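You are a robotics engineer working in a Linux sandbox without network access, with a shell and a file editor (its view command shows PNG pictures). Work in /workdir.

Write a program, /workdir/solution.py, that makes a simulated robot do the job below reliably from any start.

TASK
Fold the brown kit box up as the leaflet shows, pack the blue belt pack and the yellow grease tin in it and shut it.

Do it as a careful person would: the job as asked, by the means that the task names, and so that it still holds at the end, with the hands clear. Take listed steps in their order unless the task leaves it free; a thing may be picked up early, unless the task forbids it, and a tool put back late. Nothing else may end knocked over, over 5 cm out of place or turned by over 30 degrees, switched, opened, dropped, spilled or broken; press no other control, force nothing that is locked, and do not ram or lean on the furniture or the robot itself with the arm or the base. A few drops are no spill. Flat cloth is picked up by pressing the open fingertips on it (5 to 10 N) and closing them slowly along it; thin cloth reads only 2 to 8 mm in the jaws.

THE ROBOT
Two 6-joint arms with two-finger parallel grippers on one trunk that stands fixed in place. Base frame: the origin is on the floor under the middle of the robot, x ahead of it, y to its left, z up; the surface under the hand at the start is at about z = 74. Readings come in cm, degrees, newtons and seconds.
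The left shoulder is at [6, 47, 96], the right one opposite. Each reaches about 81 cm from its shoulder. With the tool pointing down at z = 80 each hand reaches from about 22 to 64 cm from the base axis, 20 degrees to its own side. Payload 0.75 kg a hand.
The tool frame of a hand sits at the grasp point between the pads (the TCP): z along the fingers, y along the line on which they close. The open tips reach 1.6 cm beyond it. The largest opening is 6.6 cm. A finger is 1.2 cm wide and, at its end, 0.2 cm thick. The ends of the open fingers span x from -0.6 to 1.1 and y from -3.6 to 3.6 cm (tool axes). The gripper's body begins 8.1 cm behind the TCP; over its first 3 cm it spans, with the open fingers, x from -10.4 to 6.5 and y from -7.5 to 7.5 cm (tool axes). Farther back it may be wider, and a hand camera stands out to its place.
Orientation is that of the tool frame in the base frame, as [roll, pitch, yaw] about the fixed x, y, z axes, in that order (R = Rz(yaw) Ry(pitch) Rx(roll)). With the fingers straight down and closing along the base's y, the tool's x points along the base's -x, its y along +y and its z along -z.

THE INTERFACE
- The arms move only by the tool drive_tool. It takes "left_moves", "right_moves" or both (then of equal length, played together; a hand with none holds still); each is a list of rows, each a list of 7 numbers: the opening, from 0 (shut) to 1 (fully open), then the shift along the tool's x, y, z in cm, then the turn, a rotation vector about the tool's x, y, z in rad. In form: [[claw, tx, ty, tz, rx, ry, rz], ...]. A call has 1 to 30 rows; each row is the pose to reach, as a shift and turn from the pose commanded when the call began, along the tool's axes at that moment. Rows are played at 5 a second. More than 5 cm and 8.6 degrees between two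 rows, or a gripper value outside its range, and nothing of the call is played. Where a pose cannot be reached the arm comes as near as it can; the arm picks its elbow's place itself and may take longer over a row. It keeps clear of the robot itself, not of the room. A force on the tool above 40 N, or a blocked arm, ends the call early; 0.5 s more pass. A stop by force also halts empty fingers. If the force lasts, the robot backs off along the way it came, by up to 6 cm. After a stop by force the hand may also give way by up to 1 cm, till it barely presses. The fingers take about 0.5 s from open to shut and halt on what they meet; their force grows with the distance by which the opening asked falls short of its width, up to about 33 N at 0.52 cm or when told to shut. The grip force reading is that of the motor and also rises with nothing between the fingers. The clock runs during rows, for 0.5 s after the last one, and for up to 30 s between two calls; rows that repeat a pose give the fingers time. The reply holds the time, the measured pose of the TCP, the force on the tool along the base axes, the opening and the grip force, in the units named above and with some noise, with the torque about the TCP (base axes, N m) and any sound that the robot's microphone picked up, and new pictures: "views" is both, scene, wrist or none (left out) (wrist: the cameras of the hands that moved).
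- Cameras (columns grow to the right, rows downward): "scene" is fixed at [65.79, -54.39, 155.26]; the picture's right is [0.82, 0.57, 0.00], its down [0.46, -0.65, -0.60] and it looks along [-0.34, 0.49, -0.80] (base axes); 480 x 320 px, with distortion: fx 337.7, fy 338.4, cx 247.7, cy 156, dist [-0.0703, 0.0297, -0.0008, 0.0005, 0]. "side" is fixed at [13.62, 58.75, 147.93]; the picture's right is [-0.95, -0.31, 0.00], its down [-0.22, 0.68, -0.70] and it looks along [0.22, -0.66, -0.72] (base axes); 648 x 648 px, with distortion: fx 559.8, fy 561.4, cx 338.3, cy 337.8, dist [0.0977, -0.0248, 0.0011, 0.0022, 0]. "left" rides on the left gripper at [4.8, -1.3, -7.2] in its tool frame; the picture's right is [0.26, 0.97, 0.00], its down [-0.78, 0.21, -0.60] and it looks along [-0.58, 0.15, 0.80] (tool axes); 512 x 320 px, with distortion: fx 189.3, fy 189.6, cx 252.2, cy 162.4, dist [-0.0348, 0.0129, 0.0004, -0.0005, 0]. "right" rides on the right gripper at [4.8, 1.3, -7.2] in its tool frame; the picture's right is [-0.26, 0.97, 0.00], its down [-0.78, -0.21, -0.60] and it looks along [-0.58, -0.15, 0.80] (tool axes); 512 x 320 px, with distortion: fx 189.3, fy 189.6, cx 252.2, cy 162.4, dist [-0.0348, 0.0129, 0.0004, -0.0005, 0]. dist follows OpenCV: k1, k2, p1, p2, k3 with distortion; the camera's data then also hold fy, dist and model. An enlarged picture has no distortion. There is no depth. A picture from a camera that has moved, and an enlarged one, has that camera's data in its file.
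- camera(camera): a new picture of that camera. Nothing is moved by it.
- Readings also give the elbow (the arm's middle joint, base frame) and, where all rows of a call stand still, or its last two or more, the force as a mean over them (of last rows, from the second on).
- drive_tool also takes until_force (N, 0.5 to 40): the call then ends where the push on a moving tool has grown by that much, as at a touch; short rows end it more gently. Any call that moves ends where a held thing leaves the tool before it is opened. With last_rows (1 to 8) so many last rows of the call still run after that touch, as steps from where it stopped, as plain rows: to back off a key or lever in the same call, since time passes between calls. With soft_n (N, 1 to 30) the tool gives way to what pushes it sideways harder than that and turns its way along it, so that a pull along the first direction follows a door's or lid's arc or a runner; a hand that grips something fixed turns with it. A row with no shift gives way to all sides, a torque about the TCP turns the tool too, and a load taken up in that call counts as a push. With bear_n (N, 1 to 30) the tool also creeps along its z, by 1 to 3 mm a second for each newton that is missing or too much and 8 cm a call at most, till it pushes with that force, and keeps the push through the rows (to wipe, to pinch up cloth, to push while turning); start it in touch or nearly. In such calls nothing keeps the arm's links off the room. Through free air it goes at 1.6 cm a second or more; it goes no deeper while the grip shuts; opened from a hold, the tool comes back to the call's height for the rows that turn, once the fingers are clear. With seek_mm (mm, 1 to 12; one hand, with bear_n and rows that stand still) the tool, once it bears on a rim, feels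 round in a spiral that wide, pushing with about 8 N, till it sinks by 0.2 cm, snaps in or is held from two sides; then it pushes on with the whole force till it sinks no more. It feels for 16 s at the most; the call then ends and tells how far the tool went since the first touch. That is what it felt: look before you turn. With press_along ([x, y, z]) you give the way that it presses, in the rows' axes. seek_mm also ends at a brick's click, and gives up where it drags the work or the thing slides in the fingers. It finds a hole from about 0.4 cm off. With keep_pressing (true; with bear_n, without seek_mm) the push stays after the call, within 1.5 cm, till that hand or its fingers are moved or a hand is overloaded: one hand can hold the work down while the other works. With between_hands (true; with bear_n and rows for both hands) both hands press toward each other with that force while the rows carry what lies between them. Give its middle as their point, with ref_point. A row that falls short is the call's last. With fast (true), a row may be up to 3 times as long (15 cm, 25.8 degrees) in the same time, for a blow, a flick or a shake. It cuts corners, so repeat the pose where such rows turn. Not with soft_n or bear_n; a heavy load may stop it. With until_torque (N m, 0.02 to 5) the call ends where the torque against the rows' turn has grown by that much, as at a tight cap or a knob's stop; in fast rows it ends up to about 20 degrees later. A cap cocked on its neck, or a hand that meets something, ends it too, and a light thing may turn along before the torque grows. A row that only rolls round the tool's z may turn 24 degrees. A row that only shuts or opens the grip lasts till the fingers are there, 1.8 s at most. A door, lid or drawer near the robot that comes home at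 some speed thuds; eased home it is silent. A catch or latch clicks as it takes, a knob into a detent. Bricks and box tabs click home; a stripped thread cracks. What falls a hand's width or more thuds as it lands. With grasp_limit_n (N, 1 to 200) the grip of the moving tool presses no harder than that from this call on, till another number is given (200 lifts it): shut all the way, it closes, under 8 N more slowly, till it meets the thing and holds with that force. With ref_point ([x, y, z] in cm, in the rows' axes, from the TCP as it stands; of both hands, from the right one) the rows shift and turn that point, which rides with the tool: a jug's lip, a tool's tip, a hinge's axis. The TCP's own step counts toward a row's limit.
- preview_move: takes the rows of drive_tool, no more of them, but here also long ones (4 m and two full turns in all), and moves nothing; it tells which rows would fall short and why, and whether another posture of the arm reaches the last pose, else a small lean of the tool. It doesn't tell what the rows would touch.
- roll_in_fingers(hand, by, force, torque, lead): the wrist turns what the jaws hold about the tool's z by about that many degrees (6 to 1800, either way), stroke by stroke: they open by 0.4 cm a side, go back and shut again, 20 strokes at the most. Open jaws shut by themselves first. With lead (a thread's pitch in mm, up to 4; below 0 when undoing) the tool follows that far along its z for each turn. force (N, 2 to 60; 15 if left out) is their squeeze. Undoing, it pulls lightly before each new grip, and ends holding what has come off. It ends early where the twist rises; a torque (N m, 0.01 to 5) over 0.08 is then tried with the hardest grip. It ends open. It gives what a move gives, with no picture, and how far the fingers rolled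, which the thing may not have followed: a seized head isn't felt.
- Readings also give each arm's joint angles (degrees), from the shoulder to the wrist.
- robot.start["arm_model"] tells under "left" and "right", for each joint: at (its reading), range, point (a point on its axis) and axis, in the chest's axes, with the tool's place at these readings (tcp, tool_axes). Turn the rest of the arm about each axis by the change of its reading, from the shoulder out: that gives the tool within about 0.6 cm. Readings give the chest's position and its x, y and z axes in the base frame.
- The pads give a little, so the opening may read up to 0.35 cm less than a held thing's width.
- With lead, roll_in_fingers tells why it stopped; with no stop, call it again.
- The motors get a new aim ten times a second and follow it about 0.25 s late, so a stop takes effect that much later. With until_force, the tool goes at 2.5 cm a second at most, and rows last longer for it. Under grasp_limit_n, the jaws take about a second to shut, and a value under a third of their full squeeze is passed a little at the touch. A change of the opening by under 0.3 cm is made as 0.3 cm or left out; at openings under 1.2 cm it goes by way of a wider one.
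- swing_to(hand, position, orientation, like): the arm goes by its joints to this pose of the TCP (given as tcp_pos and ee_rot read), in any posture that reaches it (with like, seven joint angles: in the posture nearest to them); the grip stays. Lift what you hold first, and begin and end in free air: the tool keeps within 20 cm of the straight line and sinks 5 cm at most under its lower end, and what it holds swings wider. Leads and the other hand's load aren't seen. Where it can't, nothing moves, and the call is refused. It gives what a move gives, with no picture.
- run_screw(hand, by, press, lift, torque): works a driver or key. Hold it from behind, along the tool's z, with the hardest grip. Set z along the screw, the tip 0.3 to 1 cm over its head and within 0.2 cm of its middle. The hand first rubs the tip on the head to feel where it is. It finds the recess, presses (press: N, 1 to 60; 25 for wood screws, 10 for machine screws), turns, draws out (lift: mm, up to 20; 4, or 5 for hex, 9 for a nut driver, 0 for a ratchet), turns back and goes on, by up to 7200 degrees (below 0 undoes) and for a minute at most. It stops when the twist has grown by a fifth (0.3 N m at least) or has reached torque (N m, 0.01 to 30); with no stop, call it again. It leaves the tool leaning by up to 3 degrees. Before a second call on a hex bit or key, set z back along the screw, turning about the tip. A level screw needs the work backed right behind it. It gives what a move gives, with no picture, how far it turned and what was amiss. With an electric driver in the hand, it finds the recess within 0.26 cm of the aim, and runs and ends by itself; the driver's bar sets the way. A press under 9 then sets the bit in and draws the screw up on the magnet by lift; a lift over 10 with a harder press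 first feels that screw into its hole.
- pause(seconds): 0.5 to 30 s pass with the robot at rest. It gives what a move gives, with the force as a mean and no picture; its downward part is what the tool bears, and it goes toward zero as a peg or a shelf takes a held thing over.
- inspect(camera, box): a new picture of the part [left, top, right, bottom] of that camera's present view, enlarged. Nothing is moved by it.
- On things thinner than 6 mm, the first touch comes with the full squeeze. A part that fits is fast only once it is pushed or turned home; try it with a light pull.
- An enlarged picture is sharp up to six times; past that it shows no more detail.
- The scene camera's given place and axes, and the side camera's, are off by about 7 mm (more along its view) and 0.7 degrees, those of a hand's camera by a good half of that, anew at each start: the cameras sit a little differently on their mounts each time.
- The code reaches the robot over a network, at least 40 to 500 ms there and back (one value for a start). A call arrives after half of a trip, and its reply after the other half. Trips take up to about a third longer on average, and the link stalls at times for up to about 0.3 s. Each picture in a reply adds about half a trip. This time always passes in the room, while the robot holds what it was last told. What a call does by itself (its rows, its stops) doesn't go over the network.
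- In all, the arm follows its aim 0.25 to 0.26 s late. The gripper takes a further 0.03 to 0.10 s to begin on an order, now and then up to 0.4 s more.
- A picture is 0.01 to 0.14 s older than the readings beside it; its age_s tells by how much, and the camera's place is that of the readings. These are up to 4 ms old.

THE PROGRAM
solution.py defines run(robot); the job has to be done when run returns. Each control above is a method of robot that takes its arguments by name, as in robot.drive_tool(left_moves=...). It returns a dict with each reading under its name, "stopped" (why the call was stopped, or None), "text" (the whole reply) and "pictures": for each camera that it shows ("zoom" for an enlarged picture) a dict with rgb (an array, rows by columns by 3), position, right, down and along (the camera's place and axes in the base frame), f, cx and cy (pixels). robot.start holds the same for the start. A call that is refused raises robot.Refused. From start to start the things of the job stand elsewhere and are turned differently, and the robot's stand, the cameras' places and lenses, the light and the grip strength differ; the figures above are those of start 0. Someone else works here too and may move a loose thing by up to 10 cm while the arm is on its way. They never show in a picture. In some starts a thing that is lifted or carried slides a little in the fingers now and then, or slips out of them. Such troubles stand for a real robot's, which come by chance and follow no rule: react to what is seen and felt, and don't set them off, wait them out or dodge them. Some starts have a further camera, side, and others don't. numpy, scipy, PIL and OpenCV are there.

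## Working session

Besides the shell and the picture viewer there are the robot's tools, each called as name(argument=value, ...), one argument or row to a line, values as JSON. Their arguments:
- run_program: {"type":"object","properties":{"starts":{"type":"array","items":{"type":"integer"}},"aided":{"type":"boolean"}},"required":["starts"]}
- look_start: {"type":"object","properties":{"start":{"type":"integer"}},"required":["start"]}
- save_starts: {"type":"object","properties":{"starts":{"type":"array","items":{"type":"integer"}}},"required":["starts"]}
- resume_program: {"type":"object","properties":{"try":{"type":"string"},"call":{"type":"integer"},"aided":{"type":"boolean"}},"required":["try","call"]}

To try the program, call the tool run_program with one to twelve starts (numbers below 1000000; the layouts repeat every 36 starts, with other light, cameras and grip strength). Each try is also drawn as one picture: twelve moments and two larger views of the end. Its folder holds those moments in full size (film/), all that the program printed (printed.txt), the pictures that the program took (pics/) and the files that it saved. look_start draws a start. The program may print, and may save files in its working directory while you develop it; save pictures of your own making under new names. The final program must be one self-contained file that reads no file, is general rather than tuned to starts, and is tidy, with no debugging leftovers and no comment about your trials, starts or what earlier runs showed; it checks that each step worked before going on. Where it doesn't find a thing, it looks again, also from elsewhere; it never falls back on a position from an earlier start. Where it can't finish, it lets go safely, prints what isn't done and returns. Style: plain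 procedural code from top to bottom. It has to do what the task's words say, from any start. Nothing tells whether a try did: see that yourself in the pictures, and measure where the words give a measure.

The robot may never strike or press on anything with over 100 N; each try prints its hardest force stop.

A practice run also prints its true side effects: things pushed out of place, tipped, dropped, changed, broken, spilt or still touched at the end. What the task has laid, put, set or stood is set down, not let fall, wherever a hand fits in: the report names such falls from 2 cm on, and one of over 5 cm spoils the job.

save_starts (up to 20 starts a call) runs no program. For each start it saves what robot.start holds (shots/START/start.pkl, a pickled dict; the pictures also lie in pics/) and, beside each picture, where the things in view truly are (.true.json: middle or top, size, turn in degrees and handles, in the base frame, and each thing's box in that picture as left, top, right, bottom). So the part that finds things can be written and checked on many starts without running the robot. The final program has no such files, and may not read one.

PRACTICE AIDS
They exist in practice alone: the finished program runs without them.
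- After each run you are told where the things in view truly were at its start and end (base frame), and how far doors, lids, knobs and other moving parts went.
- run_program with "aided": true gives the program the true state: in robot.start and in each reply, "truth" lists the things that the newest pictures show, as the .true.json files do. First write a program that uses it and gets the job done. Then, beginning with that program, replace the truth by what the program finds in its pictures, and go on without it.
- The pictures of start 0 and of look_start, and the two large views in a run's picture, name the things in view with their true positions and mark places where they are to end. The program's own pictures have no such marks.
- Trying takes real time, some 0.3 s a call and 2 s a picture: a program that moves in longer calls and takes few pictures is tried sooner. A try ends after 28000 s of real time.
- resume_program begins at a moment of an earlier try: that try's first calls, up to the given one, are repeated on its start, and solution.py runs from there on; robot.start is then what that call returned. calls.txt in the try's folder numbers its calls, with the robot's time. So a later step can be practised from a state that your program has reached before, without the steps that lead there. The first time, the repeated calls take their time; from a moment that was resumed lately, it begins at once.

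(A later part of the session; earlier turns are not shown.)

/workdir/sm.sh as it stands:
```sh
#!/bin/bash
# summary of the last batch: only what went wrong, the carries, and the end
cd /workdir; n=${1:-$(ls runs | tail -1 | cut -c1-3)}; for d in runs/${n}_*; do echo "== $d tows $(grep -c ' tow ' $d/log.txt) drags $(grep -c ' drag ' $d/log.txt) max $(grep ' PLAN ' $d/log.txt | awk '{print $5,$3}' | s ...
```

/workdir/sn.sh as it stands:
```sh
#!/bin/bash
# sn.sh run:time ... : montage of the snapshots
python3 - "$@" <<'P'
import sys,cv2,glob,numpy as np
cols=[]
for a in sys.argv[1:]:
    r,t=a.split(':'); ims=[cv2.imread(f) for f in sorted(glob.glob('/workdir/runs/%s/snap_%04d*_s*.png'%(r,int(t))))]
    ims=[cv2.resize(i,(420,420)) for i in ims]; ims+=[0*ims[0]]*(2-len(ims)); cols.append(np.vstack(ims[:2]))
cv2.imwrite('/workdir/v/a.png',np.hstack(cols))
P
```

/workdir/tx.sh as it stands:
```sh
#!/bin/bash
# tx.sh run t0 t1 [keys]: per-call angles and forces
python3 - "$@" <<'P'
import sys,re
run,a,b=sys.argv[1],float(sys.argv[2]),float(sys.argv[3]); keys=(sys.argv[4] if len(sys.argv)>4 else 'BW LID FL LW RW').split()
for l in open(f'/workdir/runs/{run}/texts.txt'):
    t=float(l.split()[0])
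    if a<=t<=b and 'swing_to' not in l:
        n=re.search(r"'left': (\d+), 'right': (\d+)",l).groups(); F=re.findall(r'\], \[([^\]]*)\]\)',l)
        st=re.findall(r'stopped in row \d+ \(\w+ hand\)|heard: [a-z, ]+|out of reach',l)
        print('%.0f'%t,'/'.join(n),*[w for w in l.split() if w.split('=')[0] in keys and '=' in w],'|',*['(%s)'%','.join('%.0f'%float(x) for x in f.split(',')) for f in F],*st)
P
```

run_program(
  starts=[169,170,174,175],
  aided=true,
)

```text
start 169: the program ran to its end; ended at 1164 s after 418 calls; force stops 0; side effects: none; picture: runs/120_start169/film.png
truly, at the start (base frame, cm): brown kit box middle [39.1, 0.1, 74.1], turned 5.0 degrees; blue belt pack middle [40.2, -23.3, 75.0], turned -13.0 degrees; brown kit box inside top [39.1, 0.2, 74.3], turned 5.0 degrees; yellow grease tin middle [42.7, -32.7, 75.0], turned 32.0 degrees; brown kit box back wall middle [38.2, 10.3, 74.1], turned to -0.0 degrees (shut 90.0, open 0.0); brown kit box left back ear middle [26.4, 9.2, 74.1], turned to 0.0 degrees (shut 90.0, open 0.0); brown kit box left side middle [27.4, -1.0, 74.1], turned to 0.0 degrees (shut 90.0, open 0.0); brown kit box lid middle [37.3, 20.1, 74.1], turned to 0.0 degrees (shut 90.0, open 0.0); brown kit box right back ear middle [49.9, 11.4, 74.1], turned to 0.0 degrees (shut 90.0, open 0.0); brown kit box left lid wing middle [26.5, 19.4, 74.1], turned to 0.0 degrees (shut 90.0, open 0.0); brown kit box right side middle [50.9, 1.2, 74.1], turned to 0.0 degrees (shut 90.0, open 0.0); brown kit box front wall middle [40.1, -10.2, 74.1], turned to -0.0 degrees (shut 90.0, open 0.0); brown kit box inner wall middle [40.6, -16.1, 74.1], turned to -0.0 degrees (shut 90.0, open 0.0); brown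 kit box left front ear middle [28.3, -11.2, 74.1], turned to -0.0 degrees (shut 90.0, open 0.0); brown kit box wall top middle [40.4, -13.2, 74.1], turned to -0.0 degrees (shut 90.0, open 0.0); brown kit box right lid wing middle [47.9, 21.4, 74.1], turned to 0.0 degrees (shut 90.0, open 0.0)
truly, at the end (base frame, cm): brown kit box middle [32.4, -1.6, 74.1], turned -28.0 degrees; blue belt pack middle [35.6, -3.3, 75.3], turned 63.0 degrees; brown kit box inside top [32.5, -1.4, 74.3], turned -28.0 degrees; yellow grease tin middle [29.6, 0.5, 75.3], turned 132.0 degrees; brown kit box right front ear middle [34.4, -11.0, 76.8], turned to 89.6 degrees (shut 90.0, open 0.0); brown kit box wall top middle [28.9, -8.1, 79.4], turned to 94.4 degrees (shut 90.0, open 0.0); brown kit box front wall middle [28.8, -8.4, 76.8], turned to 89.5 degrees (shut 90.0, open 0.0); brown kit box left back ear middle [30.3, 7.8, 76.8], turned to 89.5 degrees (shut 90.0, open 0.0); brown kit box inner wall middle [29.1, -7.8, 76.8], turned to 84.9 degrees (shut 90.0, open 0.0); brown kit box lid flap middle [29.3, -7.4, 76.9], turned to 86.0 degrees (shut 90.0, open 0.0); brown kit box back wall middle [36.0, 5.3, 76.8], turned to 87.7 degrees (shut 90.0, open 0.0); brown kit box left front ear middle [23.4, -5.2, 76.8], turned to 89.6 degrees (shut 90.0, open 0.0); brown kit box right side middle [40.5, -5.9, 76.8], turned to 90.1 degrees (shut 90.0, open 0.0); brown kit box right lid wing middle [40.3, -5.3, 77.2], turned to 88.7 degrees (shut 90.0, open 0.0); brown kit box left lid wing middle [24.8, 2.9, 77.2], turned to 88.1 degrees (shut 90.0, open 0.0); brown kit box left side middle [24.3, 2.7, 76.8], turned to 90.0 degrees (shut 90.0, open 0.0)
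truly, parts that move: brown kit box back wall turns from 90 (shut) to 0 (open) degrees: -0 at the start, -0.8 to 90.5 on the way, 87.7 at the end; brown kit box left back ear turns from 90 (shut) to 0 (open) degrees: 0 at the start, -77.9 to 172 on the way, 89.5 at the end; brown kit box left side turns from 90 (shut) to 0 (open) degrees: 0 at the start, 0 to 160.9 on the way, 90 at the end; brown kit box lid turns from 90 (shut) to 0 (open) degrees: 0 at the start, -0.4 to 93.8 on the way, 93.8 at the end; brown kit box right back ear turns from 90 (shut) to 0 (open) degrees: 0 at the start, -74.4 to 172 on the way, 89.5 at the end; brown kit box left lid wing turns from 90 (shut) to 0 (open) degrees: 0 at the start, 0 to 170.2 on the way, 88.1 at the end; brown kit box right side turns from 90 (shut) to 0 (open) degrees: 0 at the start, 0 to 160.1 on the way, 90.1 at the end; brown kit box front wall turns from 90 (shut) to 0 (open) degrees: -0 at the start, -0 to 90.5 on the way, 89.5 at the end
The box is folded, packed and shut.

start 170: the program ran to its end; ended at 1366 s after 506 calls; force stops 2, the hardest at 40 N; side effects: none; picture: runs/120_start170/film.png
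truly, at the start (base frame, cm): brown kit box middle [43.1, 9.0, 74.1], turned -33.0 degrees; blue belt pack middle [61.0, -28.3, 75.0], turned -174.0 degrees; brown kit box inside top [43.2, 9.1, 74.3], turned -33.0 degrees; yellow grease tin middle [58.7, -8.8, 75.0], turned 162.0 degrees; brown kit box left front ear middle [27.7, 6.8, 74.1], turned to -0.0 degrees (shut 90.0, open 0.0); brown kit box left side middle [33.2, 15.4, 74.1], turned to -0.0 degrees (shut 90.0, open 0.0); brown kit box inner wall middle [34.3, -4.7, 74.1], turned to -0.0 degrees (shut 90.0, open 0.0); brown kit box wall top middle [35.9, -2.2, 74.1], turned to -0.0 degrees (shut 90.0, open 0.0); brown kit box right front ear middle [47.5, -6.0, 74.1], turned to -0.0 degrees (shut 90.0, open 0.0); brown kit box front wall middle [37.5, 0.3, 74.1], turned to -0.0 degrees (shut 90.0, open 0.0); brown kit box left back ear middle [38.8, 24.0, 74.1], turned to 0.0 degrees (shut 90.0, open 0.0); brown kit box back wall middle [48.8, 17.6, 74.1], turned to -0.0 degrees (shut 90.0, open 0.0); brown kit box right side middle [53.1, 2.6, 74.1], turned to -0.0 degrees (shut 90.0, open 0.0); brown kit box left lid wing middle [45.3, 32.0, 74.1], turned to 0.0 degrees (shut 90.0, open 0.0)
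truly, at the end (base frame, cm): brown kit box middle [32.8, -0.9, 74.1], turned -28.0 degrees; blue belt pack middle [35.5, -2.9, 75.3], turned -119.0 degrees; brown kit box inside top [32.9, -0.8, 74.3], turned -28.0 degrees; yellow grease tin middle [29.5, 1.1, 75.3], turned 101.0 degrees; brown kit box right front ear middle [34.9, -10.4, 76.8], turned to 89.6 degrees (shut 90.0, open 0.0); brown kit box wall top middle [29.4, -7.4, 79.4], turned to 91.9 degrees (shut 90.0, open 0.0); brown kit box left back ear middle [30.8, 8.5, 76.8], turned to 89.5 degrees (shut 90.0, open 0.0); brown kit box front wall middle [29.2, -7.7, 76.8], turned to 89.5 degrees (shut 90.0, open 0.0); brown kit box inner wall middle [29.6, -7.1, 76.8], turned to 87.3 degrees (shut 90.0, open 0.0); brown kit box lid flap middle [29.8, -6.7, 77.1], turned to 87.0 degrees (shut 90.0, open 0.0); brown kit box back wall middle [36.5, 5.9, 76.8], turned to 87.7 degrees (shut 90.0, open 0.0); brown kit box left front ear middle [23.9, -4.5, 76.8], turned to 89.6 degrees (shut 90.0, open 0.0); brown kit box left lid wing middle [25.5, 3.4, 77.4], turned to 94.8 degrees (shut 90.0, open 0.0); brown kit box right side middle [40.9, -5.2, 76.8], turned to 89.6 degrees (shut 90.0, open 0.0); brown kit box right lid wing middle [40.6, -4.6, 77.4], turned to 94.9 degrees (shut 90.0, open 0.0); brown kit box left side middle [24.8, 3.3, 76.8], turned to 89.8 degrees (shut 90.0, open 0.0)
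truly, parts that move: brown kit box left front ear turns from 90 (shut) to 0 (open) degrees: -0 at the start, -78.9 to 172 on the way, 89.6 at the end; brown kit box left side turns from 90 (shut) to 0 (open) degrees: -0 at the start, -0 to 161.8 on the way, 89.8 at the end; brown kit box inner wall turns from 90 (shut) to 0 (open) degrees: -0 at the start, -0 to 127.6 on the way, 87.3 at the end; brown kit box wall top turns from 90 (shut) to 0 (open) degrees: -0 at the start, -0.1 to 94.7 on the way, 91.9 at the end; brown kit box right front ear turns from 90 (shut) to 0 (open) degrees: -0 at the start, -40.9 to 172 on the way, 89.6 at the end; brown kit box front wall turns from 90 (shut) to 0 (open) degrees: -0 at the start, -0.2 to 90.6 on the way, 89.5 at the end; brown kit box left back ear turns from 90 (shut) to 0 (open) degrees: 0 at the start, -78.9 to 172 on the way, 89.5 at the end; brown kit box back wall turns from 90 (shut) to 0 (open) degrees: -0 at the start, -1.2 to 90.5 on the way, 87.7 at the end
Trying again, since a hand was stopped in row 30 (left hand): the force on the tool passed its limit at 40 N (the readings are from after the stop); the commanded pose is now the measured one
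Trying again, since a hand was stopped in row 2 (left hand): the force on the tool passed its limit at 40 N (the readings are from after the stop); the commanded pose is now the measured one
Trying again, since a hand was out of reach, approached as far as the arm can: row 3 (row 3: the arm would meet the robot's body; short by 0.6 cm and 1.0 degrees)
Trying again, since a hand was out of reach, approached as far as the arm can: row 5 (row 5: the arm would meet the robot's body; short by 0.9 cm and 1.0 degrees)
Trying again, since a hand was out of reach, approached as far as the arm can: row 5 (row 5: the arm would meet the robot's body; short by 1.0 cm and 1.0 degrees)
The box is folded, packed and shut.

start 174: the program ran to its end; ended at 1127 s after 420 calls; force stops 0; side effects: none; picture: runs/120_start174/film.png
truly, at the start (base frame, cm): brown kit box middle [43.8, 2.5, 74.1], turned -1.0 degrees; blue belt pack middle [48.7, -26.1, 75.0], turned -175.0 degrees; brown kit box inside top [43.8, 2.6, 74.3], turned -1.0 degrees; yellow grease tin middle [23.3, -26.2, 75.0], turned 32.0 degrees; brown kit box left side middle [31.9, 2.7, 74.1], turned to -0.0 degrees (shut 90.0, open 0.0); brown kit box left back ear middle [32.1, 12.9, 74.1], turned to 0.0 degrees (shut 90.0, open 0.0); brown kit box left front ear middle [31.8, -7.6, 74.1], turned to -0.0 degrees (shut 90.0, open 0.0); brown kit box back wall middle [43.9, 12.8, 74.1], turned to -0.0 degrees (shut 90.0, open 0.0); brown kit box inner wall middle [43.5, -13.8, 74.1], turned to -0.0 degrees (shut 90.0, open 0.0); brown kit box front wall middle [43.6, -7.9, 74.1], turned to -0.0 degrees (shut 90.0, open 0.0); brown kit box wall top middle [43.5, -10.9, 74.1], turned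 to -0.0 degrees (shut 90.0, open 0.0); brown kit box left lid wing middle [33.4, 23.1, 74.1], turned to 0.0 degrees (shut 90.0, open 0.0); brown kit box right side middle [55.6, 2.3, 74.1], turned to -0.0 degrees (shut 90.0, open 0.0); brown kit box lid middle [44.1, 22.6, 74.1], turned to 0.0 degrees (shut 90.0, open 0.0); brown kit box right back ear middle [55.7, 12.5, 74.1], turned to 0.0 degrees (shut 90.0, open 0.0); brown kit box right front ear middle [55.4, -8.0, 74.1], turned to -0.0 degrees (shut 90.0, open 0.0)
truly, at the end (base frame, cm): brown kit box middle [35.1, -0.4, 74.1], turned -27.0 degrees; blue belt pack middle [31.7, 1.2, 75.3], turned -116.0 degrees; brown kit box inside top [35.2, -0.3, 74.3], turned -27.0 degrees; yellow grease tin middle [38.5, -1.6, 75.3], turned -3.0 degrees; brown kit box wall top middle [31.8, -7.0, 79.4], turned to 91.8 degrees (shut 90.0, open 0.0); brown kit box left back ear middle [32.8, 8.9, 76.8], turned to 89.5 degrees (shut 90.0, open 0.0); brown kit box right front ear middle [37.4, -9.8, 76.8], turned to 89.6 degrees (shut 90.0, open 0.0); brown kit box front wall middle [31.6, -7.3, 76.8], turned to 89.5 degrees (shut 90.0, open 0.0); brown kit box inner wall middle [32.0, -6.7, 76.8], turned to 87.4 degrees (shut 90.0, open 0.0); brown kit box lid flap middle [32.2, -6.3, 76.7], turned to 85.8 degrees (shut 90.0, open 0.0); brown kit box back wall middle [38.6, 6.5, 76.8], turned to 88.1 degrees (shut 90.0, open 0.0); brown kit box left lid wing middle [27.4, 3.9, 77.1], turned to 88.1 degrees (shut 90.0, open 0.0); brown kit box left front ear middle [26.2, -4.2, 76.8], turned to 89.6 degrees (shut 90.0, open 0.0); brown kit box left side middle [26.9, 3.7, 76.8], turned to 89.7 degrees (shut 90.0, open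 0.0); brown kit box right side middle [43.3, -4.5, 76.8], turned to 89.6 degrees (shut 90.0, open 0.0); brown kit box right lid wing middle [43.1, -4.0, 77.1], turned to 88.4 degrees (shut 90.0, open 0.0)
truly, parts that move: brown kit box left side turns from 90 (shut) to 0 (open) degrees: -0 at the start, -0 to 161.1 on the way, 89.7 at the end; brown kit box left back ear turns from 90 (shut) to 0 (open) degrees: 0 at the start, -78.5 to 172 on the way, 89.5 at the end; brown kit box left front ear turns from 90 (shut) to 0 (open) degrees: -0 at the start, -78.5 to 172 on the way, 89.6 at the end; brown kit box back wall turns from 90 (shut) to 0 (open) degrees: -0 at the start, -0.8 to 90.5 on the way, 88.1 at the end; brown kit box inner wall turns from 90 (shut) to 0 (open) degrees: -0 at the start, -0 to 126.5 on the way, 87.4 at the end; brown kit box front wall turns from 90 (shut) to 0 (open) degrees: -0 at the start, -0.2 to 90.6 on the way, 89.5 at the end; brown kit box wall top turns from 90 (shut) to 0 (open) degrees: -0 at the start, -0.2 to 93.5 on the way, 91.8 at the end; brown kit box left lid wing turns from 90 (shut) to 0 (open) degrees: 0 at the start, 0 to 170.6 on the way, 88.1 at the end
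The box is folded, packed and shut.

start 175: the program ran to its end; ended at 1134 s after 434 calls; force stops 0; side effects: none; picture: runs/120_start175/film.png
truly, at the start (base frame, cm): brown kit box middle [40.7, -1.3, 74.1], turned -21.0 degrees; blue belt pack middle [45.2, -30.8, 75.0], turned 81.0 degrees; brown kit box inside top [40.8, -1.2, 74.3], turned -21.0 degrees; yellow grease tin middle [55.7, -16.7, 75.0], turned 0.0 degrees; brown kit box inner wall middle [34.9, -16.5, 74.1], turned to -0.0 degrees (shut 90.0, open 0.0); brown kit box wall top middle [35.9, -13.7, 74.1], turned to -0.0 degrees (shut 90.0, open 0.0); brown kit box left side middle [29.7, 3.0, 74.1], turned to 0.0 degrees (shut 90.0, open 0.0); brown kit box right front ear middle [48.0, -15.2, 74.1], turned to -0.0 degrees (shut 90.0, open 0.0); brown kit box left back ear middle [33.5, 12.5, 74.1], turned to 0.0 degrees (shut 90.0, open 0.0); brown kit box front wall middle [37.0, -11.0, 74.1], turned to -0.0 degrees (shut 90.0, open 0.0); brown kit box left front ear middle [26.0, -6.6, 74.1], turned to -0.0 degrees (shut 90.0, open 0.0); brown kit box back wall middle [44.5, 8.3, 74.1], turned to -0.0 degrees (shut 90.0, open 0.0); brown kit box left lid wing middle [38.2, 21.6, 74.1], turned to 0.0 degrees (shut 90.0, open 0.0); brown kit box lid middle [48.0, 17.4, 74.1], turned to 0.0 degrees (shut 90.0, open 0.0); brown kit box right side middle [51.8, -5.6, 74.1], turned to 0.0 degrees (shut 90.0, open 0.0); brown kit box right back ear middle [55.5, 4.0, 74.1], turned to 0.0 degrees (shut 90.0, open 0.0)
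truly, at the end (base frame, cm): brown kit box middle [38.0, -2.4, 74.1], turned -166.0 degrees; blue belt pack middle [34.6, -4.4, 75.3], turned 103.0 degrees; brown kit box inside top [38.0, -2.5, 74.3], turned -166.0 degrees; yellow grease tin middle [41.3, -2.0, 75.3], turned 41.0 degrees; brown kit box right back ear middle [33.7, -11.0, 76.8], turned to 89.5 degrees (shut 90.0, open 0.0); brown kit box back wall middle [39.8, -9.9, 76.8], turned to 87.7 degrees (shut 90.0, open 0.0); brown kit box wall top middle [36.2, 4.8, 79.4], turned to 92.4 degrees (shut 90.0, open 0.0); brown kit box right lid wing middle [29.6, -4.8, 77.3], turned to 88.5 degrees (shut 90.0, open 0.0); brown kit box right side middle [29.1, -4.5, 76.8], turned to 89.6 degrees (shut 90.0, open 0.0); brown kit box front wall middle [36.2, 5.1, 76.8], turned to 89.5 degrees (shut 90.0, open 0.0); brown kit box left back ear middle [45.8, -8.0, 76.8], turned to 89.5 degrees (shut 90.0, open 0.0); brown kit box left front ear middle [42.3, 6.2, 76.8], turned to 89.6 degrees (shut 90.0, open 0.0); brown kit box lid middle [38.1, -3.1, 79.3], turned to 93.3 degrees (shut 90.0, open 0.0); brown kit box inner wall middle [36.3, 4.4, 76.8], turned to 86.8 degrees (shut 90.0, open 0.0); brown kit box lid flap middle [36.4, 4.0, 77.0], turned to 86.5 degrees (shut 90.0, open 0.0); brown kit box right front ear middle [30.2, 3.3, 76.8], turned to 89.6 degrees (shut 90.0, open 0.0)
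truly, parts that move: brown kit box inner wall turns from 90 (shut) to 0 (open) degrees: -0 at the start, -0 to 126.2 on the way, 86.8 at the end; brown kit box wall top turns from 90 (shut) to 0 (open) degrees: -0 at the start, -0 to 94.2 on the way, 92.4 at the end; brown kit box left side turns from 90 (shut) to 0 (open) degrees: 0 at the start, 0 to 161.5 on the way, 89.6 at the end; brown kit box right front ear turns from 90 (shut) to 0 (open) degrees: -0 at the start, -76.8 to 172 on the way, 89.6 at the end; brown kit box left back ear turns from 90 (shut) to 0 (open) degrees: 0 at the start, -78.9 to 172 on the way, 89.5 at the end; brown kit box front wall turns from 90 (shut) to 0 (open) degrees: -0 at the start, -0.1 to 90.5 on the way, 89.5 at the end; brown kit box left front ear turns from 90 (shut) to 0 (open) degrees: -0 at the start, -78.8 to 172 on the way, 89.6 at the end; brown kit box back wall turns from 90 (shut) to 0 (open) degrees: -0 at the start, -0.7 to 90.5 on the way, 87.7 at the end
The box is folded, packed and shut.
```

```bash
cd /workdir && ./sm.sh 120 170 | cut -c1-220 | head -70
```

```text
== runs/120_start169 tows 5 drags 0 max 2.3 w-
  703   prise 11
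  713   prise 12
  853 FAILED w- FL=66/59 (32,-5,-52) e(0.5,0.3,0.3)
 1159 PRINT The box is folded, packed and shut.
 1164 END LS=90 RS=90 LF=90 RF=90 LB=90 RB=90 FW=90 WT=94 IW=85 BW=88 LID=94 LW=88 RW=89 FL=86 [([35.6, -3.3, 75.3], 63.0, 0), ([29.6, 0.5, 75.3], 132.0, 0)]
== runs/120_start170 tows 7 drags 0 max 3.0 s-
  264 PRINT Trying again, since stopped in row 30 (left hand):  40 N 
  345 PRINT Trying again, since stopped in row 2 (left hand):  40 N 
  910 PRINT Trying again, since out of reach, approached as far as the arm can: row 3 (row 3: the arm would meet the robot's body; short by 0.6 cm and 1.0 degrees)
  921 PRINT Trying again, since out of reach, approached as far as the arm can: row 5 (row 5: the arm would meet the robot's body; short by 0.9 cm and 1.0 degrees)
  929 PRINT Trying again, since out of reach, approached as far as the arm can: row 5 (row 5: the arm would meet the robot's body; short by 1.0 cm and 1.0 degrees)
 1129 CARRY grease tin r 1.1 False [59.38 -9.35  8.72] [([41.8, -13.2, 75.3], -113.0, 0), ([56.9, -16.2, 75.0], 158.0, 0)]
 1147 FAILED grease tin  (39,-12,337) e(0.3,-0.2,-0.2)
 1361 PRINT The box is folded, packed and shut.
 1365 END LS=90 RS=90 LF=90 RF=90 LB=90 RB=90 FW=90 WT=92 IW=87 BW=88 LID=93 LW=95 RW=95 FL=87 [([35.5, -2.9, 75.3], -119.0, 0), ([29.5, 1.1, 75.3], 101.0, 0)]
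== runs/120_start174 tows 6 drags 2 max 2.4 w-
 1123 PRINT The box is folded, packed and shut.
 1127 END LS=90 RS=90 LF=90 RF=90 LB=90 RB=90 FW=90 WT=92 IW=87 BW=88 LID=94 LW=88 RW=88 FL=86 [([31.7, 1.2, 75.3], -116.0, 0), ([38.5, -1.6, 75.3], -3.0, 0)]
== runs/120_start175 tows 7 drags 0 max 2.4 w-
  667   prise 32
  799 FAILED w- LW=89/83 (54,14,498) e(-0.2,-0.1,0.0)
 1130 PRINT The box is folded, packed and shut.
 1134 END LS=90 RS=90 LF=90 RF=90 LB=90 RB=90 FW=90 WT=92 IW=87 BW=88 LID=93 LW=93 RW=88 FL=86 [([34.6, -4.4, 75.3], 103.0, 0), ([41.3, -2.0, 75.3], 41.0, 0)]
```

```bash
cd /workdir && awk '($1>=200 && $1<=400) || ($1>=860 && $1<=1200)' runs/120_start170/log.txt | cut -c1-230; ls runs/120_start170/snap*; cat src/c_move.py
```

```text
  222   tow (41,5,304) e(0.5,-0.3,-0.6)
  226 PLAN s- l 1.6 (-15.3,0) (0.1,-0.4) 1 hold (6,-2) (0.3,0.6)
  255   prise 57
  264 PRINT Trying again, since a hand was stopped in row 30 (left hand): the force on the tool passed its limit at 40 N (the readings are from after the stop); the commanded pose is now the measured one
  268 SLIDE to (40.6,4.1,303.5)
  301   tow (41,4,304) e(0.1,-0.3,-0.5)
  304 PLAN s- l 3.0 (-15.3,0) (0.1,-0.4) -1 hold (6,-2) (0.3,0.6)
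  345 PRINT Trying again, since a hand was stopped in row 2 (left hand): the force on the tool passed its limit at 40 N (the readings are from after the stop); the commanded pose is now the measured one
  350 PLAN e+- r 0.8 (10.5,-11.5) (-0,-0) 0 hold (0,5.5) (0.4,-0.3)
  881   prise 60
  894 DONE flap RW=91/82 FL=70/66 (43,-10,372) e(0.2,-0.5,-0.8)
  894 PLAN w+ l 1.6 (14.1,23) (-0.1,-0.2) -1 hold (-6,22.5) (0.6,0.2)
  910 PRINT Trying again, since a hand was out of reach, approached as far as the arm can: row 3 (row 3: the arm would meet the robot's body; short by 0.6 cm and 1.0 degrees)
  916 PLAN w+ l 1.5 (14.1,23) (-0.1,-0.2) 1 hold (-6,22.5) (0.6,0.2)
  921 PRINT Trying again, since a hand was out of reach, approached as far as the arm can: row 5 (row 5: the arm would meet the robot's body; short by 0.9 cm and 1.0 degrees)
  924 PLAN w+ l 1.9 (14.1,23) (-0.1,-0.4) -1 hold (-6,22.5) (0.6,0.2)
  929 PRINT Trying again, since a hand was out of reach, approached as far as the arm can: row 5 (row 5: the arm would meet the robot's body; short by 1.0 cm and 1.0 degrees)
  932 SLIDE to (42.9,-9.3,371.9)
  948 PLAN w+ l 2.4 (14.1,21) (-0.1,-0.6) -1 hold (-6,19.5) (0.5,0.2)
  986 DONE w+ RW=96/100 (43,-9,371) e(0.2,-0.4,-0.5)
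  986 SLIDE to (39,-12.1,337.8)
 1020   tow (39,-12,338) e(0.1,-0.6,-0.2)
 1023 PLAN w- l 2.4 (-14.1,21) (0.1,-0.6) 1 hold (0,16.5) (0,0.5)
 1058   prise 56
 1070 DONE w- LW=91/87 (39,-12,337) e(0.0,-0.3,-0.4)
 1084   seen r ([61.0, -28.3, 75.0], -174.0, 0) belt pack [ 61.52 -28.77   5.85] [  27.58   -6.54 -330.74]
 1106 CARRY belt pack r 1.3 True [ 42.27 -12.87 426.59] [([41.8, -13.2, 75.3], -113.0, 0), ([58.7, -8.8, 75.0], 162.0, 0)]
 1108   seen r ([41.8, -13.2, 75.3], -113.0, 0) belt pack [ 42.38 -12.58  65.94] [   3.58    0.71 -270.64]
 1111 DONE belt pack RW=96/95 (39,-12,337) e(0.2,-0.2,0.1)
 1116   seen r ([58.7, -8.8, 75.0], 162.0, 0) grease tin [59.38 -9.35  8.72] [  17.7     9.89 -328.35]
 1129 CARRY grease tin r 1.1 False [59.38 -9.35  8.72] [([41.8, -13.2, 75.3], -113.0, 0), ([56.9, -16.2, 75.0], 158.0, 0)]
 1142   seen r ([56.9, -16.2, 75.0], 158.0, 0) grease tin [ 57.28 -16.47  78.91] [  18.54    2.52 -258.15]
 1147 FAILED grease tin  (39,-12,337) e(0.3,-0.2,-0.2)
 1153   seen r ([56.9, -16.2, 75.0], 158.0, 0) grease tin [ 57.48 -16.64  44.76] [  18.7     2.56 -292.06]
 1174 CARRY grease tin r 0.5 True [ 36.13  -9.85 426.82] [([41.8, -13.3, 75.3], -113.0, 0), ([35.4, -9.8, 75.3], 107.0, 0)]
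 1176   seen r ([35.4, -9.8, 75.3], 107.0, 0) grease tin [ 36.16 -10.51  35.74] [  -3.31   -0.2  -301.08]
 1180 DONE grease tin LW=91/82 (39,-12,337) e(0.3,-0.2,-1.0)
 1180 SLIDE to (39.3,-11.7,337)
 1180 PLAN w- l 2.6 (-14.1,21) (0.1,-0.6) 1 hold (0,16.5) (0,0.5)
runs/120_start170/snap_0264_scene.png
runs/120_start170/snap_0264_side.png
runs/120_start170/snap_0345_scene.png
runs/120_start170/snap_0345_side.png
runs/120_start170/snap_0910_scene.png
runs/120_start170/snap_0910_side.png
runs/120_start170/snap_0921_scene.png
runs/120_start170/snap_0921_side.png
runs/120_start170/snap_0929_scene.png
runs/120_start170/snap_0929_side.png
runs/120_start170/snap_1147_scene.png
runs/120_start170/snap_1147_side.png
# ---------------------------------------------------------------- moving the arms

STIFFNESS = vec(100, 265, 227, 100, 95, 15)  # N m per rad
SAG = np.radians([0, 0.145, 0.17, 0.6, 1.0, 1.0])  # rad per N m of the arm's weight
STICK = np.radians([0.22, 0.75, 0.42, 0.15, 0.11, 0.33])  # how far friction holds each joint back


def read_joints(hand):
    """The motors' angles, taken from the TCP's reading since that has more digits."""
    r = now.reading
    rough = np.radians(np.delete(r[hand + "_joint angles"], 2))
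    R = Rotation.from_euler("xyz", r[hand + "_ee_rot"], degrees=True).as_matrix()
    fine = inverse(hand, vec(*r[hand + "_tcp_pos"]), R)
    return fine if np.abs(fine - rough).max() < 0.005 else rough


def true_joints(hand):
    return read_joints(hand) + now.arm[hand].offset


def jaws(hand):
    return now.reading[hand + "_gripper_width"]


def tip_at(hand, side=0):
    """Where the end of the fingers is, in the box frame: their middle, or the finger on one side."""
    p, R = forward(hand, true_joints(hand))
    return in_box(p + R @ (TIP + vec(0, side * jaws(hand) / 2, 0)))


def take_over(hand):
    """Start following an arm from where it rests; a swing on the spot makes its commanded pose known."""
    arm = now.arm[hand]
    q = read_joints(hand)
    p, R = forward(hand, q - SAG * weight_torques(hand, q))
    now.reading = now.robot.swing_to(hand=hand, position=p.tolist(),
                                     orientation=Rotation.from_matrix(R).as_euler("xyz", degrees=True).tolist())
    arm.commanded = p, R
    arm.q = true_joints(hand)
    arm.grip = min(1.0, jaws(hand) / (OPENING - 0.05))
    arm.drift = np.zeros(6)
    arm.push = np.zeros(3)


def step(q, grip, push=(0, 0, 0)):
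    """One row of a path: joint angles, the opening (0 to 1) and a force to exert."""
    return SimpleNamespace(q=q, grip=grip, push=vec(*push))


def line(hand, poses, pace=1.0, start=None):
    """Rows along straight lines through poses: (TCP, axes, opening), or with a force as a fourth."""
    last = start or now.arm[hand]
    grip, push = last.grip, last.push
    p, R = forward(hand, last.q)
    path = []
    for p1, R1, grip1, *force in poses:
        push1 = force[0] if force else np.zeros(3)
        swing = rotvec_of(R.T @ R1)
        n = int(max(length(p1 - p) / pace, np.degrees(length(swing)) / min(6, 5 * pace),
                    length(push1 - push) / 4, abs(grip1 - grip) / 0.3) - 1e-3) + 1
        ks = np.arange(1, n + 1) / n
        qs = inverse(hand, p + ks[:, None] * (p1 - p), np.array([R @ turn(k * swing) for k in ks]))
        if np.isnan(qs).any():
            raise Trouble("the %s hand can't reach" % hand)
        path += [step(q, grip + k * (grip1 - grip), push + k * (push1 - push)) for q, k in zip(qs, ks)]
        p, R, grip, push = p1, R1, grip1, push1
    return path


def glide(hand, q0, q1, grip):
    """Rows along a straight line in the joints."""
    p, R = forward(hand, np.linspace(q0, q1, 9))
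    far = length(np.diff(p, axis=0)).max() * 8
    wide = length(rotvec_of(np.swapaxes(R[:-1], 1, 2) @ R[1:])).max() * 8
    n = int(max(far / 3.5, np.degrees(wide) / 7)) + 1
    return [step(q, grip) for q in np.linspace(q0, q1, n + 1)[1:]]


def aims(hand, path):
    """The poses to command so that the soft, sticking joints follow a path, and each joint's way of moving."""
    arm = now.arm[hand]
    q = np.array([row.q for row in path])
    load = joint_torques(hand, q, np.array([row.push for row in path])) / STIFFNESS
    drifts = [arm.drift]
    for change in np.diff(np.vstack([arm.q, q]), axis=0):
        drifts.append(np.clip(drifts[-1] + change / np.radians(0.1), -1, 1))
    drifts = np.array(drifts[1:])
    return list(zip(*forward(hand, q - arm.offset - SAG * weight_torques(hand, q) + STICK * drifts + load), drifts))


def play(paths, rest=1, carrying=False, squeeze=200):
    """Play paths of one or both hands together; `rest` more rows let them settle."""
    count = max(len(path) for path in paths.values()) + rest
    paths = {hand: path + path[-1:] * (count - len(path)) for hand, path in paths.items()}
    wanted = {hand: aims(hand, path) for hand, path in paths.items()}
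    rows = []
    before = {hand: now.arm[hand].commanded for hand in paths}
    for i in range(count):
        shifts = {h: (wanted[h][i][0] - before[h][0], rotvec_of(before[h][1].T @ wanted[h][i][1])) for h in paths}
        n = int(max(max(length(d) / 4.8, np.degrees(length(w)) / 8.3) for d, w in shifts.values())) + 1
        for k in np.arange(1, n + 1) / n:
            rows.append((i, {h: (before[h][0] + k * d, before[h][1] @ turn(k * w)) for h, (d, w) in shifts.items()}))
        before = rows[-1][1]
    for first in range(0, len(rows), 30):
        part = rows[first:first + 30]
        moves = {}
        for hand, path in paths.items():
            p0, R0 = now.arm[hand].commanded
            moves[hand + "_moves"] = [[float(np.clip(path[i].grip, 0, 1)), *(R0.T @ (poses[hand][0] - p0)).tolist(),
                                       *rotvec_of(R0.T @ poses[hand][1]).tolist()] for i, poses in part]
        now.reading = now.robot.drive_tool(**moves, grasp_limit_n=squeeze, views="none")
        now.clicks += sum(said.count("click") for said in re.findall("heard:.*", now.reading["text"]))
        why = now.reading["stopped"] or "".join(re.findall("out of reach.*", now.reading["text"])[:1])
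        if why:
            remaining = {hand: [step(arm.q, arm.grip, arm.push)] for hand, arm in now.arm.items()}
            for hand in HANDS:
                take_over(hand)
            if carrying or "left the tool" not in why:  # card that slides between the fingers counts as held
                raise Trouble("a hand was " + why)
            i = part[min(int(re.search(r"\d+", why).group()), len(part)) - 1][0]
            remaining.update({hand: path[i:i + 1] * 3 + path[i:] for hand, path in paths.items()})
            return play(remaining, 0, carrying, squeeze)
        i, poses = part[-1]
        for hand, path in paths.items():
            arm = now.arm[hand]
            arm.commanded, arm.drift = poses[hand], wanted[hand][i][2]
            arm.q, arm.grip, arm.push = path[i].q, path[i].grip, path[i].push
```

```bash
cd /workdir && ./tx.sh runs/120_start170 900 930 "" | cut -c1-420 | head -30; ./sn.sh runs/120_start170:0264 runs/120_start170:0345 runs/120_start170:0910
```

```text
Traceback (most recent call last):
  File "<stdin>", line 3, in <module>
FileNotFoundError: [Errno 2] No such file or directory: '/workdir/runs/runs/120_start170/texts.txt'
Traceback (most recent call last):
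  File "<stdin>", line 5, in <module>
IndexError: list index out of range
```

View /workdir/v/a.png

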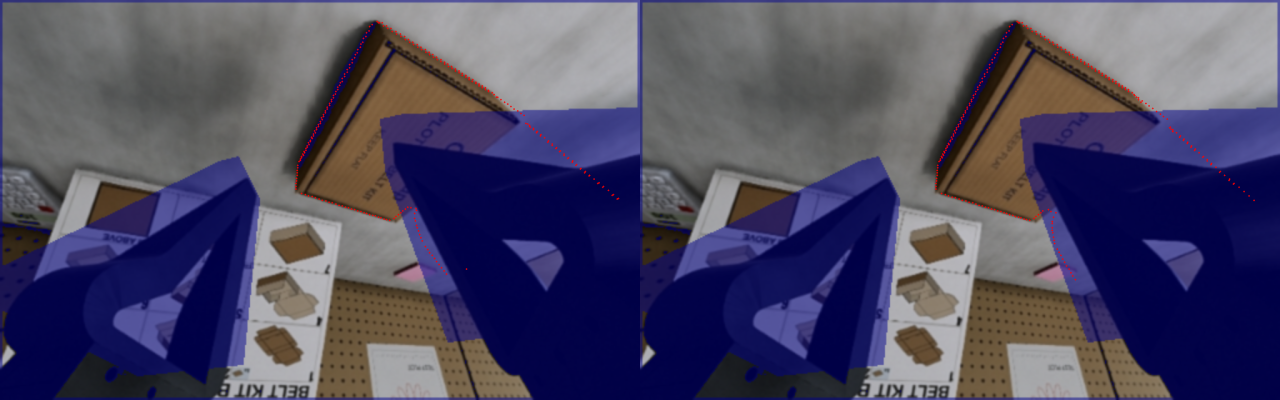

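```bash
cd /workdir && cat src/d_room.py
```

```text
# ---------------------------------------------------------------- keeping clear of things

# An arm is a row of balls: three for each finger, the camera, the gripper's body, and the forearm.
FINGER_BALLS = [(0.25, 0.3, 0.4, 0.75), (0.2, 0.7, -1.8, 1.4), (0.2, 1.2, -5, 2.2)]
HAND_BALLS = np.array([(x, s * y, z, r) for s in (1, -1) for x, y, z, r in FINGER_BALLS]
                      + [(4.8, 0, -8.2, 1.8)] + [(0, y, -9.6, 2.2) for y in (-5.5, -2.7, 0, 2.7, 5.5)]
                      + [(-8.6, 0, -11.5, 3), (-4.5, 0, -12.5, 2.5), (0, 0, -13, 3.6), (0, 0, -17, 3.2)])
RADII = np.r_[HAND_BALLS[:, 3], np.full(7, 3.3)]
PLATE = vec(17, 83.5)  # the front and the top of the plate that the arms stand on; they keep 1 cm off it
SLOT = 1.8  # card that is lower than this passes under that plate


def hand_balls(hand, p, R, grip):
    local = HAND_BALLS[:, :3] + np.zeros(np.shape(grip) + (1, 1))
    local[..., :6, 1] += np.multiply.outer(grip, vec(1, 1, 1, -1, -1, -1) * OPENING / 2)
    local[..., 6, 1] = 1.3 * SIGN[hand]
    return p[..., None, :] + local @ np.swapaxes(R, -1, -2)


def balls(hand, q, grip):
    p, R, points, _ = links(hand, q)
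    forearm = np.linspace(points[..., 3, :], points[..., 2, :], 7, axis=-2)
    return np.concatenate([hand_balls(hand, p, R, grip), forearm], -2)


def arm_gap(ones, others):
    """How far each of some postures of one arm stays from all of some postures of the other."""
    gaps = cdist(ones.reshape(-1, 3), others.reshape(-1, 3)) - np.resize(RADII, others.size // 3)
    return (gaps.min(1).reshape(ones.shape[:-1]) - RADII).min(-1)


def own_gap(hand, centres):
    """How far the hand among an arm's balls stays from that arm's shoulder and upper arm."""
    upper = np.linspace(shoulder(hand), centres[..., -1, :], 6, axis=-2)
    gaps = length(centres[..., :len(HAND_BALLS), None, :] - upper[..., None, :, :]).min(-1)
    return (gaps - HAND_BALLS[:, 3]).min(-1) - 5


def leaflet_gap(points):
    """How far points are from the leaflet and the stand behind it."""
    if now.leaflet is None:
        return np.full(points.shape[:-1], np.inf)
    local = (points - now.leaflet.foot) @ now.leaflet.axes
    local[..., 0] = np.abs(local[..., 0])
    return length(np.maximum(local - (21.3, 29.8, 0), 0)) - now.leaflet.doubt


def thing_gap(thing, points):
    local = np.abs((points - vec(*thing.pose[:2], TABLE)) @ rot_z(thing.pose[2]))
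    return length(np.maximum(local - thing.size * (0.5, 0.5, 1), 0))


def plate_gap(points):
    return length(np.maximum(points[..., ::2] - PLATE, 0)) - 1


def room_gap(centres, things=None):
    """How far an arm's balls stay from the table, the robot's plate, the leaflet and the loose things."""
    over_table = np.where(np.arange(len(RADII)) < 6, np.inf, centres[..., 2] - TABLE)
    gaps = [over_table, leaflet_gap(centres), plate_gap(centres)]
    gaps += [thing_gap(thing, centres) + 0.3 for thing in (now.things if things is None else things)]
    return (np.min(gaps, 0) - RADII).min(-1)


def make_patches():
    """Points spread over each panel."""
    patches = {}
    for name, panel in PANELS.items():
        low, high = panel.outline.min(0), panel.outline.max(0)
        spots = grid(*(np.linspace(a + 0.01, b - 0.01, int((b - a) / 0.8) + 2) for a, b in zip(low, high)))
        patches[name] = np.array([(u, v, CARD / 2) for u, v in spots
                                  if cv2.pointPolygonTest(panel.outline.astype(np.float32), (u, v), True) > -0.3])
    return patches


PATCHES = make_patches()


def card_points(bends=None, skip=()):
    """Points all over the card and what is packed in it, in the box frame, with some creases changed and what
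    hangs on others left out."""
    return np.vstack([PATCHES[name] @ A.T + b for name, (A, b) in placements({**now.angles, **(bends or {})}).items()
                      if not set(chain(name)) & set(skip)] + now.packed)


def raised(points):
    return cKDTree(np.vstack([points[points[:, 2] > 0.7], (0, 0, -99)]))


def card_gap(centres, card, touchable=None):
    """How far balls in the box frame stay from the raised card; the fingers may have less of it to avoid."""
    def gap(tree, part):
        return (tree.query(centres[..., part, :], distance_upper_bound=9)[0] - RADII[part]).min(-1)

    return np.minimum(gap(touchable or card, slice(6)) + 0.6, gap(card, slice(6, centres.shape[-2])))


def joint_cost(q):
    """How awkward postures are (near a limit, or with a straight elbow or wrist): 0 when easy."""
    margin = np.minimum(np.degrees(q - Q_LOW) - (7, 7, 28, 7, 123, 7),
                        np.degrees(Q_HIGH - q) - (7, 3, 7, 7, 7, 7)).min(-1)
    cost = np.maximum(0, 1 - margin / 18) + 0.1 * np.maximum(0, np.abs(q[..., 3]) - 1) + 0.05 * np.abs(q[..., 5])
    return np.where(margin >= 0, cost, np.inf)


def tightness(gap, enough):
    return np.where(gap < 0, np.inf, 2 * np.maximum(0, 1 - gap / enough) ** 2)


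def free_gap(hand, q, grip, card):
    """How close postures come to anything at all, the other arm included; a load is a ball round the fingertips."""
    other = now.arm[OTHER[hand]]
    centres = balls(hand, q, grip)
    tips = (centres[..., 0, :] + centres[..., 3, :]) / 2
    at_tips = np.min([card.query(in_box(tips))[0], leaflet_gap(tips), plate_gap(tips), tips[..., 2] - TABLE - 1], 0)
    return np.min([arm_gap(centres, balls(OTHER[hand], other.q, other.grip)) - 1, own_gap(hand, centres),
                   room_gap(centres), card_gap(in_box(centres), card), centres[..., :6, 2].min(-1) - TABLE - 1,
                   at_tips - now.arm[hand].load], 0)


def rest_joints(hand, x=30, y=36, z=100):
    return inverse(hand, vec(x, -y * SIGN[hand], z), DOWN)


def ways_out(hand, q, grip):
    """Short paths from a posture up into free air."""
    p, R = forward(hand, q)
    start = step(q, grip)
    yield [start]
    for height, direction in product((4, 8, 12, 17), (UP, -R[:, 2], unit(UP + 0.4 * AHEAD))):
        try:
            path = [start] + line(hand, [(p + direction * height, R, grip)], 2.0, start)
        except Trouble:
            continue
        qs = np.array([row.q for row in path])
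        if np.minimum(qs - Q_LOW, Q_HIGH - qs).min() > 0.02 and np.abs(np.diff(qs, axis=0)).max() < 0.5:
            yield path


def route(hand, q, grip):
    """A path to a posture that keeps clear of everything, as far as its two ends allow."""
    def gap(path):
        return free_gap(hand, np.array([row.q for row in path]), np.array([row.grip for row in path]), card).min()

    arm, card = now.arm[hand], raised(card_points())
    ends = []
    for end in ((arm.q, arm.grip), (q, grip)):
        paths = list(ways_out(hand, *end))
        allowed = min(1.0, gap(paths[0])) - 0.15
        ends.append([(path, len(path) + 40 * max(0, allowed - gap(path))) for path in paths])
    vias = [[]] + [[rest_joints(hand, *place)] for place in ((34, 22, 98), (30, 36, 100), (30, 40, 108))]
    options = [(a + b + 12 * i, up, via, down[::-1]) for (up, a), (down, b) in product(*ends)
               for i, via in enumerate(vias)]
    best = np.inf, None
    for cost, up, via, down in sorted(options, key=lambda option: option[0]):
        if cost >= best[0]:
            break
        qs = [up[-1].q, *via, down[0].q]
        across = [row for a, b in zip(qs, qs[1:]) for row in glide(hand, a, b, grip)]
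        cost += 40 * max(0, 2 - gap(up[-1:] + across))
        if cost < best[0]:
            best = cost, up[1:] + across + down[1:]
    return best[1]


def travel(hand, q, grip, rest=0):
    """Move through free air to a posture and check that the arm got there."""
    play({hand: route(hand, q, grip)}, rest)
    if length(forward(hand, true_joints(hand))[0] - forward(hand, q)[0]) > 2:
        take_over(hand)
        raise Trouble("the %s arm was held up on its way" % hand)


def let_go(hand):
    """Ease off, and lift the fingers from what they pressed on."""
    arm = now.arm[hand]
    if arm.hold:
        p, R = forward(hand, true_joints(hand))
        arm.hold = None
        play({hand: line(hand, [(p + UP * 0.1, R, arm.grip), (p + UP * 1.6, R, arm.grip)])}, rest=0)


def loosen(hand):
    """After a trouble: step away from the robot's plate, next to which every move would be cut short,
    and part fingers that may still pinch the card."""
    arm = now.arm[hand]
    if (plate_gap(balls(hand, arm.q, arm.grip)) - RADII).min() < 1.6:
        p, R = forward(hand, true_joints(hand))
        arm.hold = None
        play({hand: line(hand, [(p + 2.2 * AHEAD + 1.6 * UP, R, arm.grip)], 3)})
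    if not arm.hold and arm.grip < 0.35:
        play({hand: [step(arm.q, 0.35)]}, rest=3)


def retire(hand):
    let_go(hand)
    if np.abs(now.arm[hand].q - rest_joints(hand)).max() > 0.1:
        travel(hand, rest_joints(hand), 1)
```

```bash
cd /workdir && cat tx.sh; ./tx.sh 120_start170 904 930 "" | cut -c1-420 | head -30; ./sn.sh 120_start170:0264 120_start170:0345 120_start170:0910; grep -n "robot's body" runs/120_start170/texts.txt | cut -c1-1200 | head -3
```

```text
#!/bin/bash
# tx.sh run t0 t1 [keys]: per-call angles and forces
python3 - "$@" <<'P'
import sys,re
run,a,b=sys.argv[1],float(sys.argv[2]),float(sys.argv[3]); keys=(sys.argv[4] if len(sys.argv)>4 else 'BW LID FL LW RW').split()
for l in open(f'/workdir/runs/{run}/texts.txt'):
    t=float(l.split()[0])
    if a<=t<=b and 'swing_to' not in l:
        n=re.search(r"'left': (\d+), 'right': (\d+)",l).groups(); F=re.findall(r'\], \[([^\]]*)\]\)',l)
        st=re.findall(r'stopped in row \d+ \(\w+ hand\)|heard: [a-z, ]+|out of reach',l)
        print('%.0f'%t,'/'.join(n),*[w for w in l.split() if w.split('=')[0] in keys and '=' in w],'|',*['(%s)'%','.join('%.0f'%float(x) for x in f.split(',')) for f in F],*st)
P
906 0/16 | (3,-1,1) (-1,-6,3)
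907 0/4 | (2,-2,1) (-1,-7,6)
908 0/5 | (3,-2,0) (-2,-11,16) out of reach
916 19/0 | (-7,6,-0) (-1,-2,0)
919 0/5 | (-5,4,-1) (-2,-10,19) out of reach
924 4/0 | (9,-6,-0) (-0,-2,-0)
927 0/5 | (8,-6,0) (-3,-9,18) out of reach
279:908.3 drive_tool {'left': 0, 'right': 5} right hand out of reach, approached as far as the arm can: row 3 (row 3: the arm would meet the robot's body; short by 0.6 cm and 1.0 degrees) | stops so far: 2, the hardest at 40 N LS=90 RS=90 LF=90 RF=90 LB=90 RB=90 FW=90 WT=92 IW=87 RW=91 FL=70 W=6.6/0.0 ([25.0, -15.8, 0.0, 118.2, -2.1, 79.3, 16.2], [2.6, -2.1, 0.3]) ([76.5, 55.7, 0.0, 70.4, -60.3, 33.5, 103.5], [-2.4, -10.8, 16.2])
283:919.3 drive_tool {'left': 0, 'right': 5} right hand out of reach, approached as far as the arm can: row 5 (row 5: the arm would meet the robot's body; short by 0.9 cm and 1.0 degrees) | stops so far: 2, the hardest at 40 N LS=90 RS=90 LF=90 RF=90 LB=90 RB=90 FW=90 WT=92 IW=87 RW=91 FL=70 W=6.6/0.0 ([37.3, 39.1, 0.0, 58.3, -1.7, 84.6, -79.7], [-5.2, 3.9, -0.7]) ([76.6, 56.0, 0.0, 69.6, -59.4, 34.2, 102.3], [-2.4, -9.6, 18.8])
287:927.2 drive_tool {'left': 0, 'right': 5} right hand out of reach, approached as far as the arm can: row 5 (row 5: the arm would meet the robot's body; short by 1.0 cm and 1.0 degrees) | stops so far: 2, the hardest at 40 N LS=90 RS=90 LF=90 RF=90 LB=90 RB=90 FW=90 WT=92 IW=87 RW=91 FL=70 W=6.6/0.0 ([36.9, 38.7, 0.0, 59.0, -2.0, 84.4, -80.1], [7.5, -5.5, 0.1]) ([76.6, 56.2, 0.0, 69.2, -59.2, 34.1, 101.8], [-2.7, -8.6, 17.8])
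```

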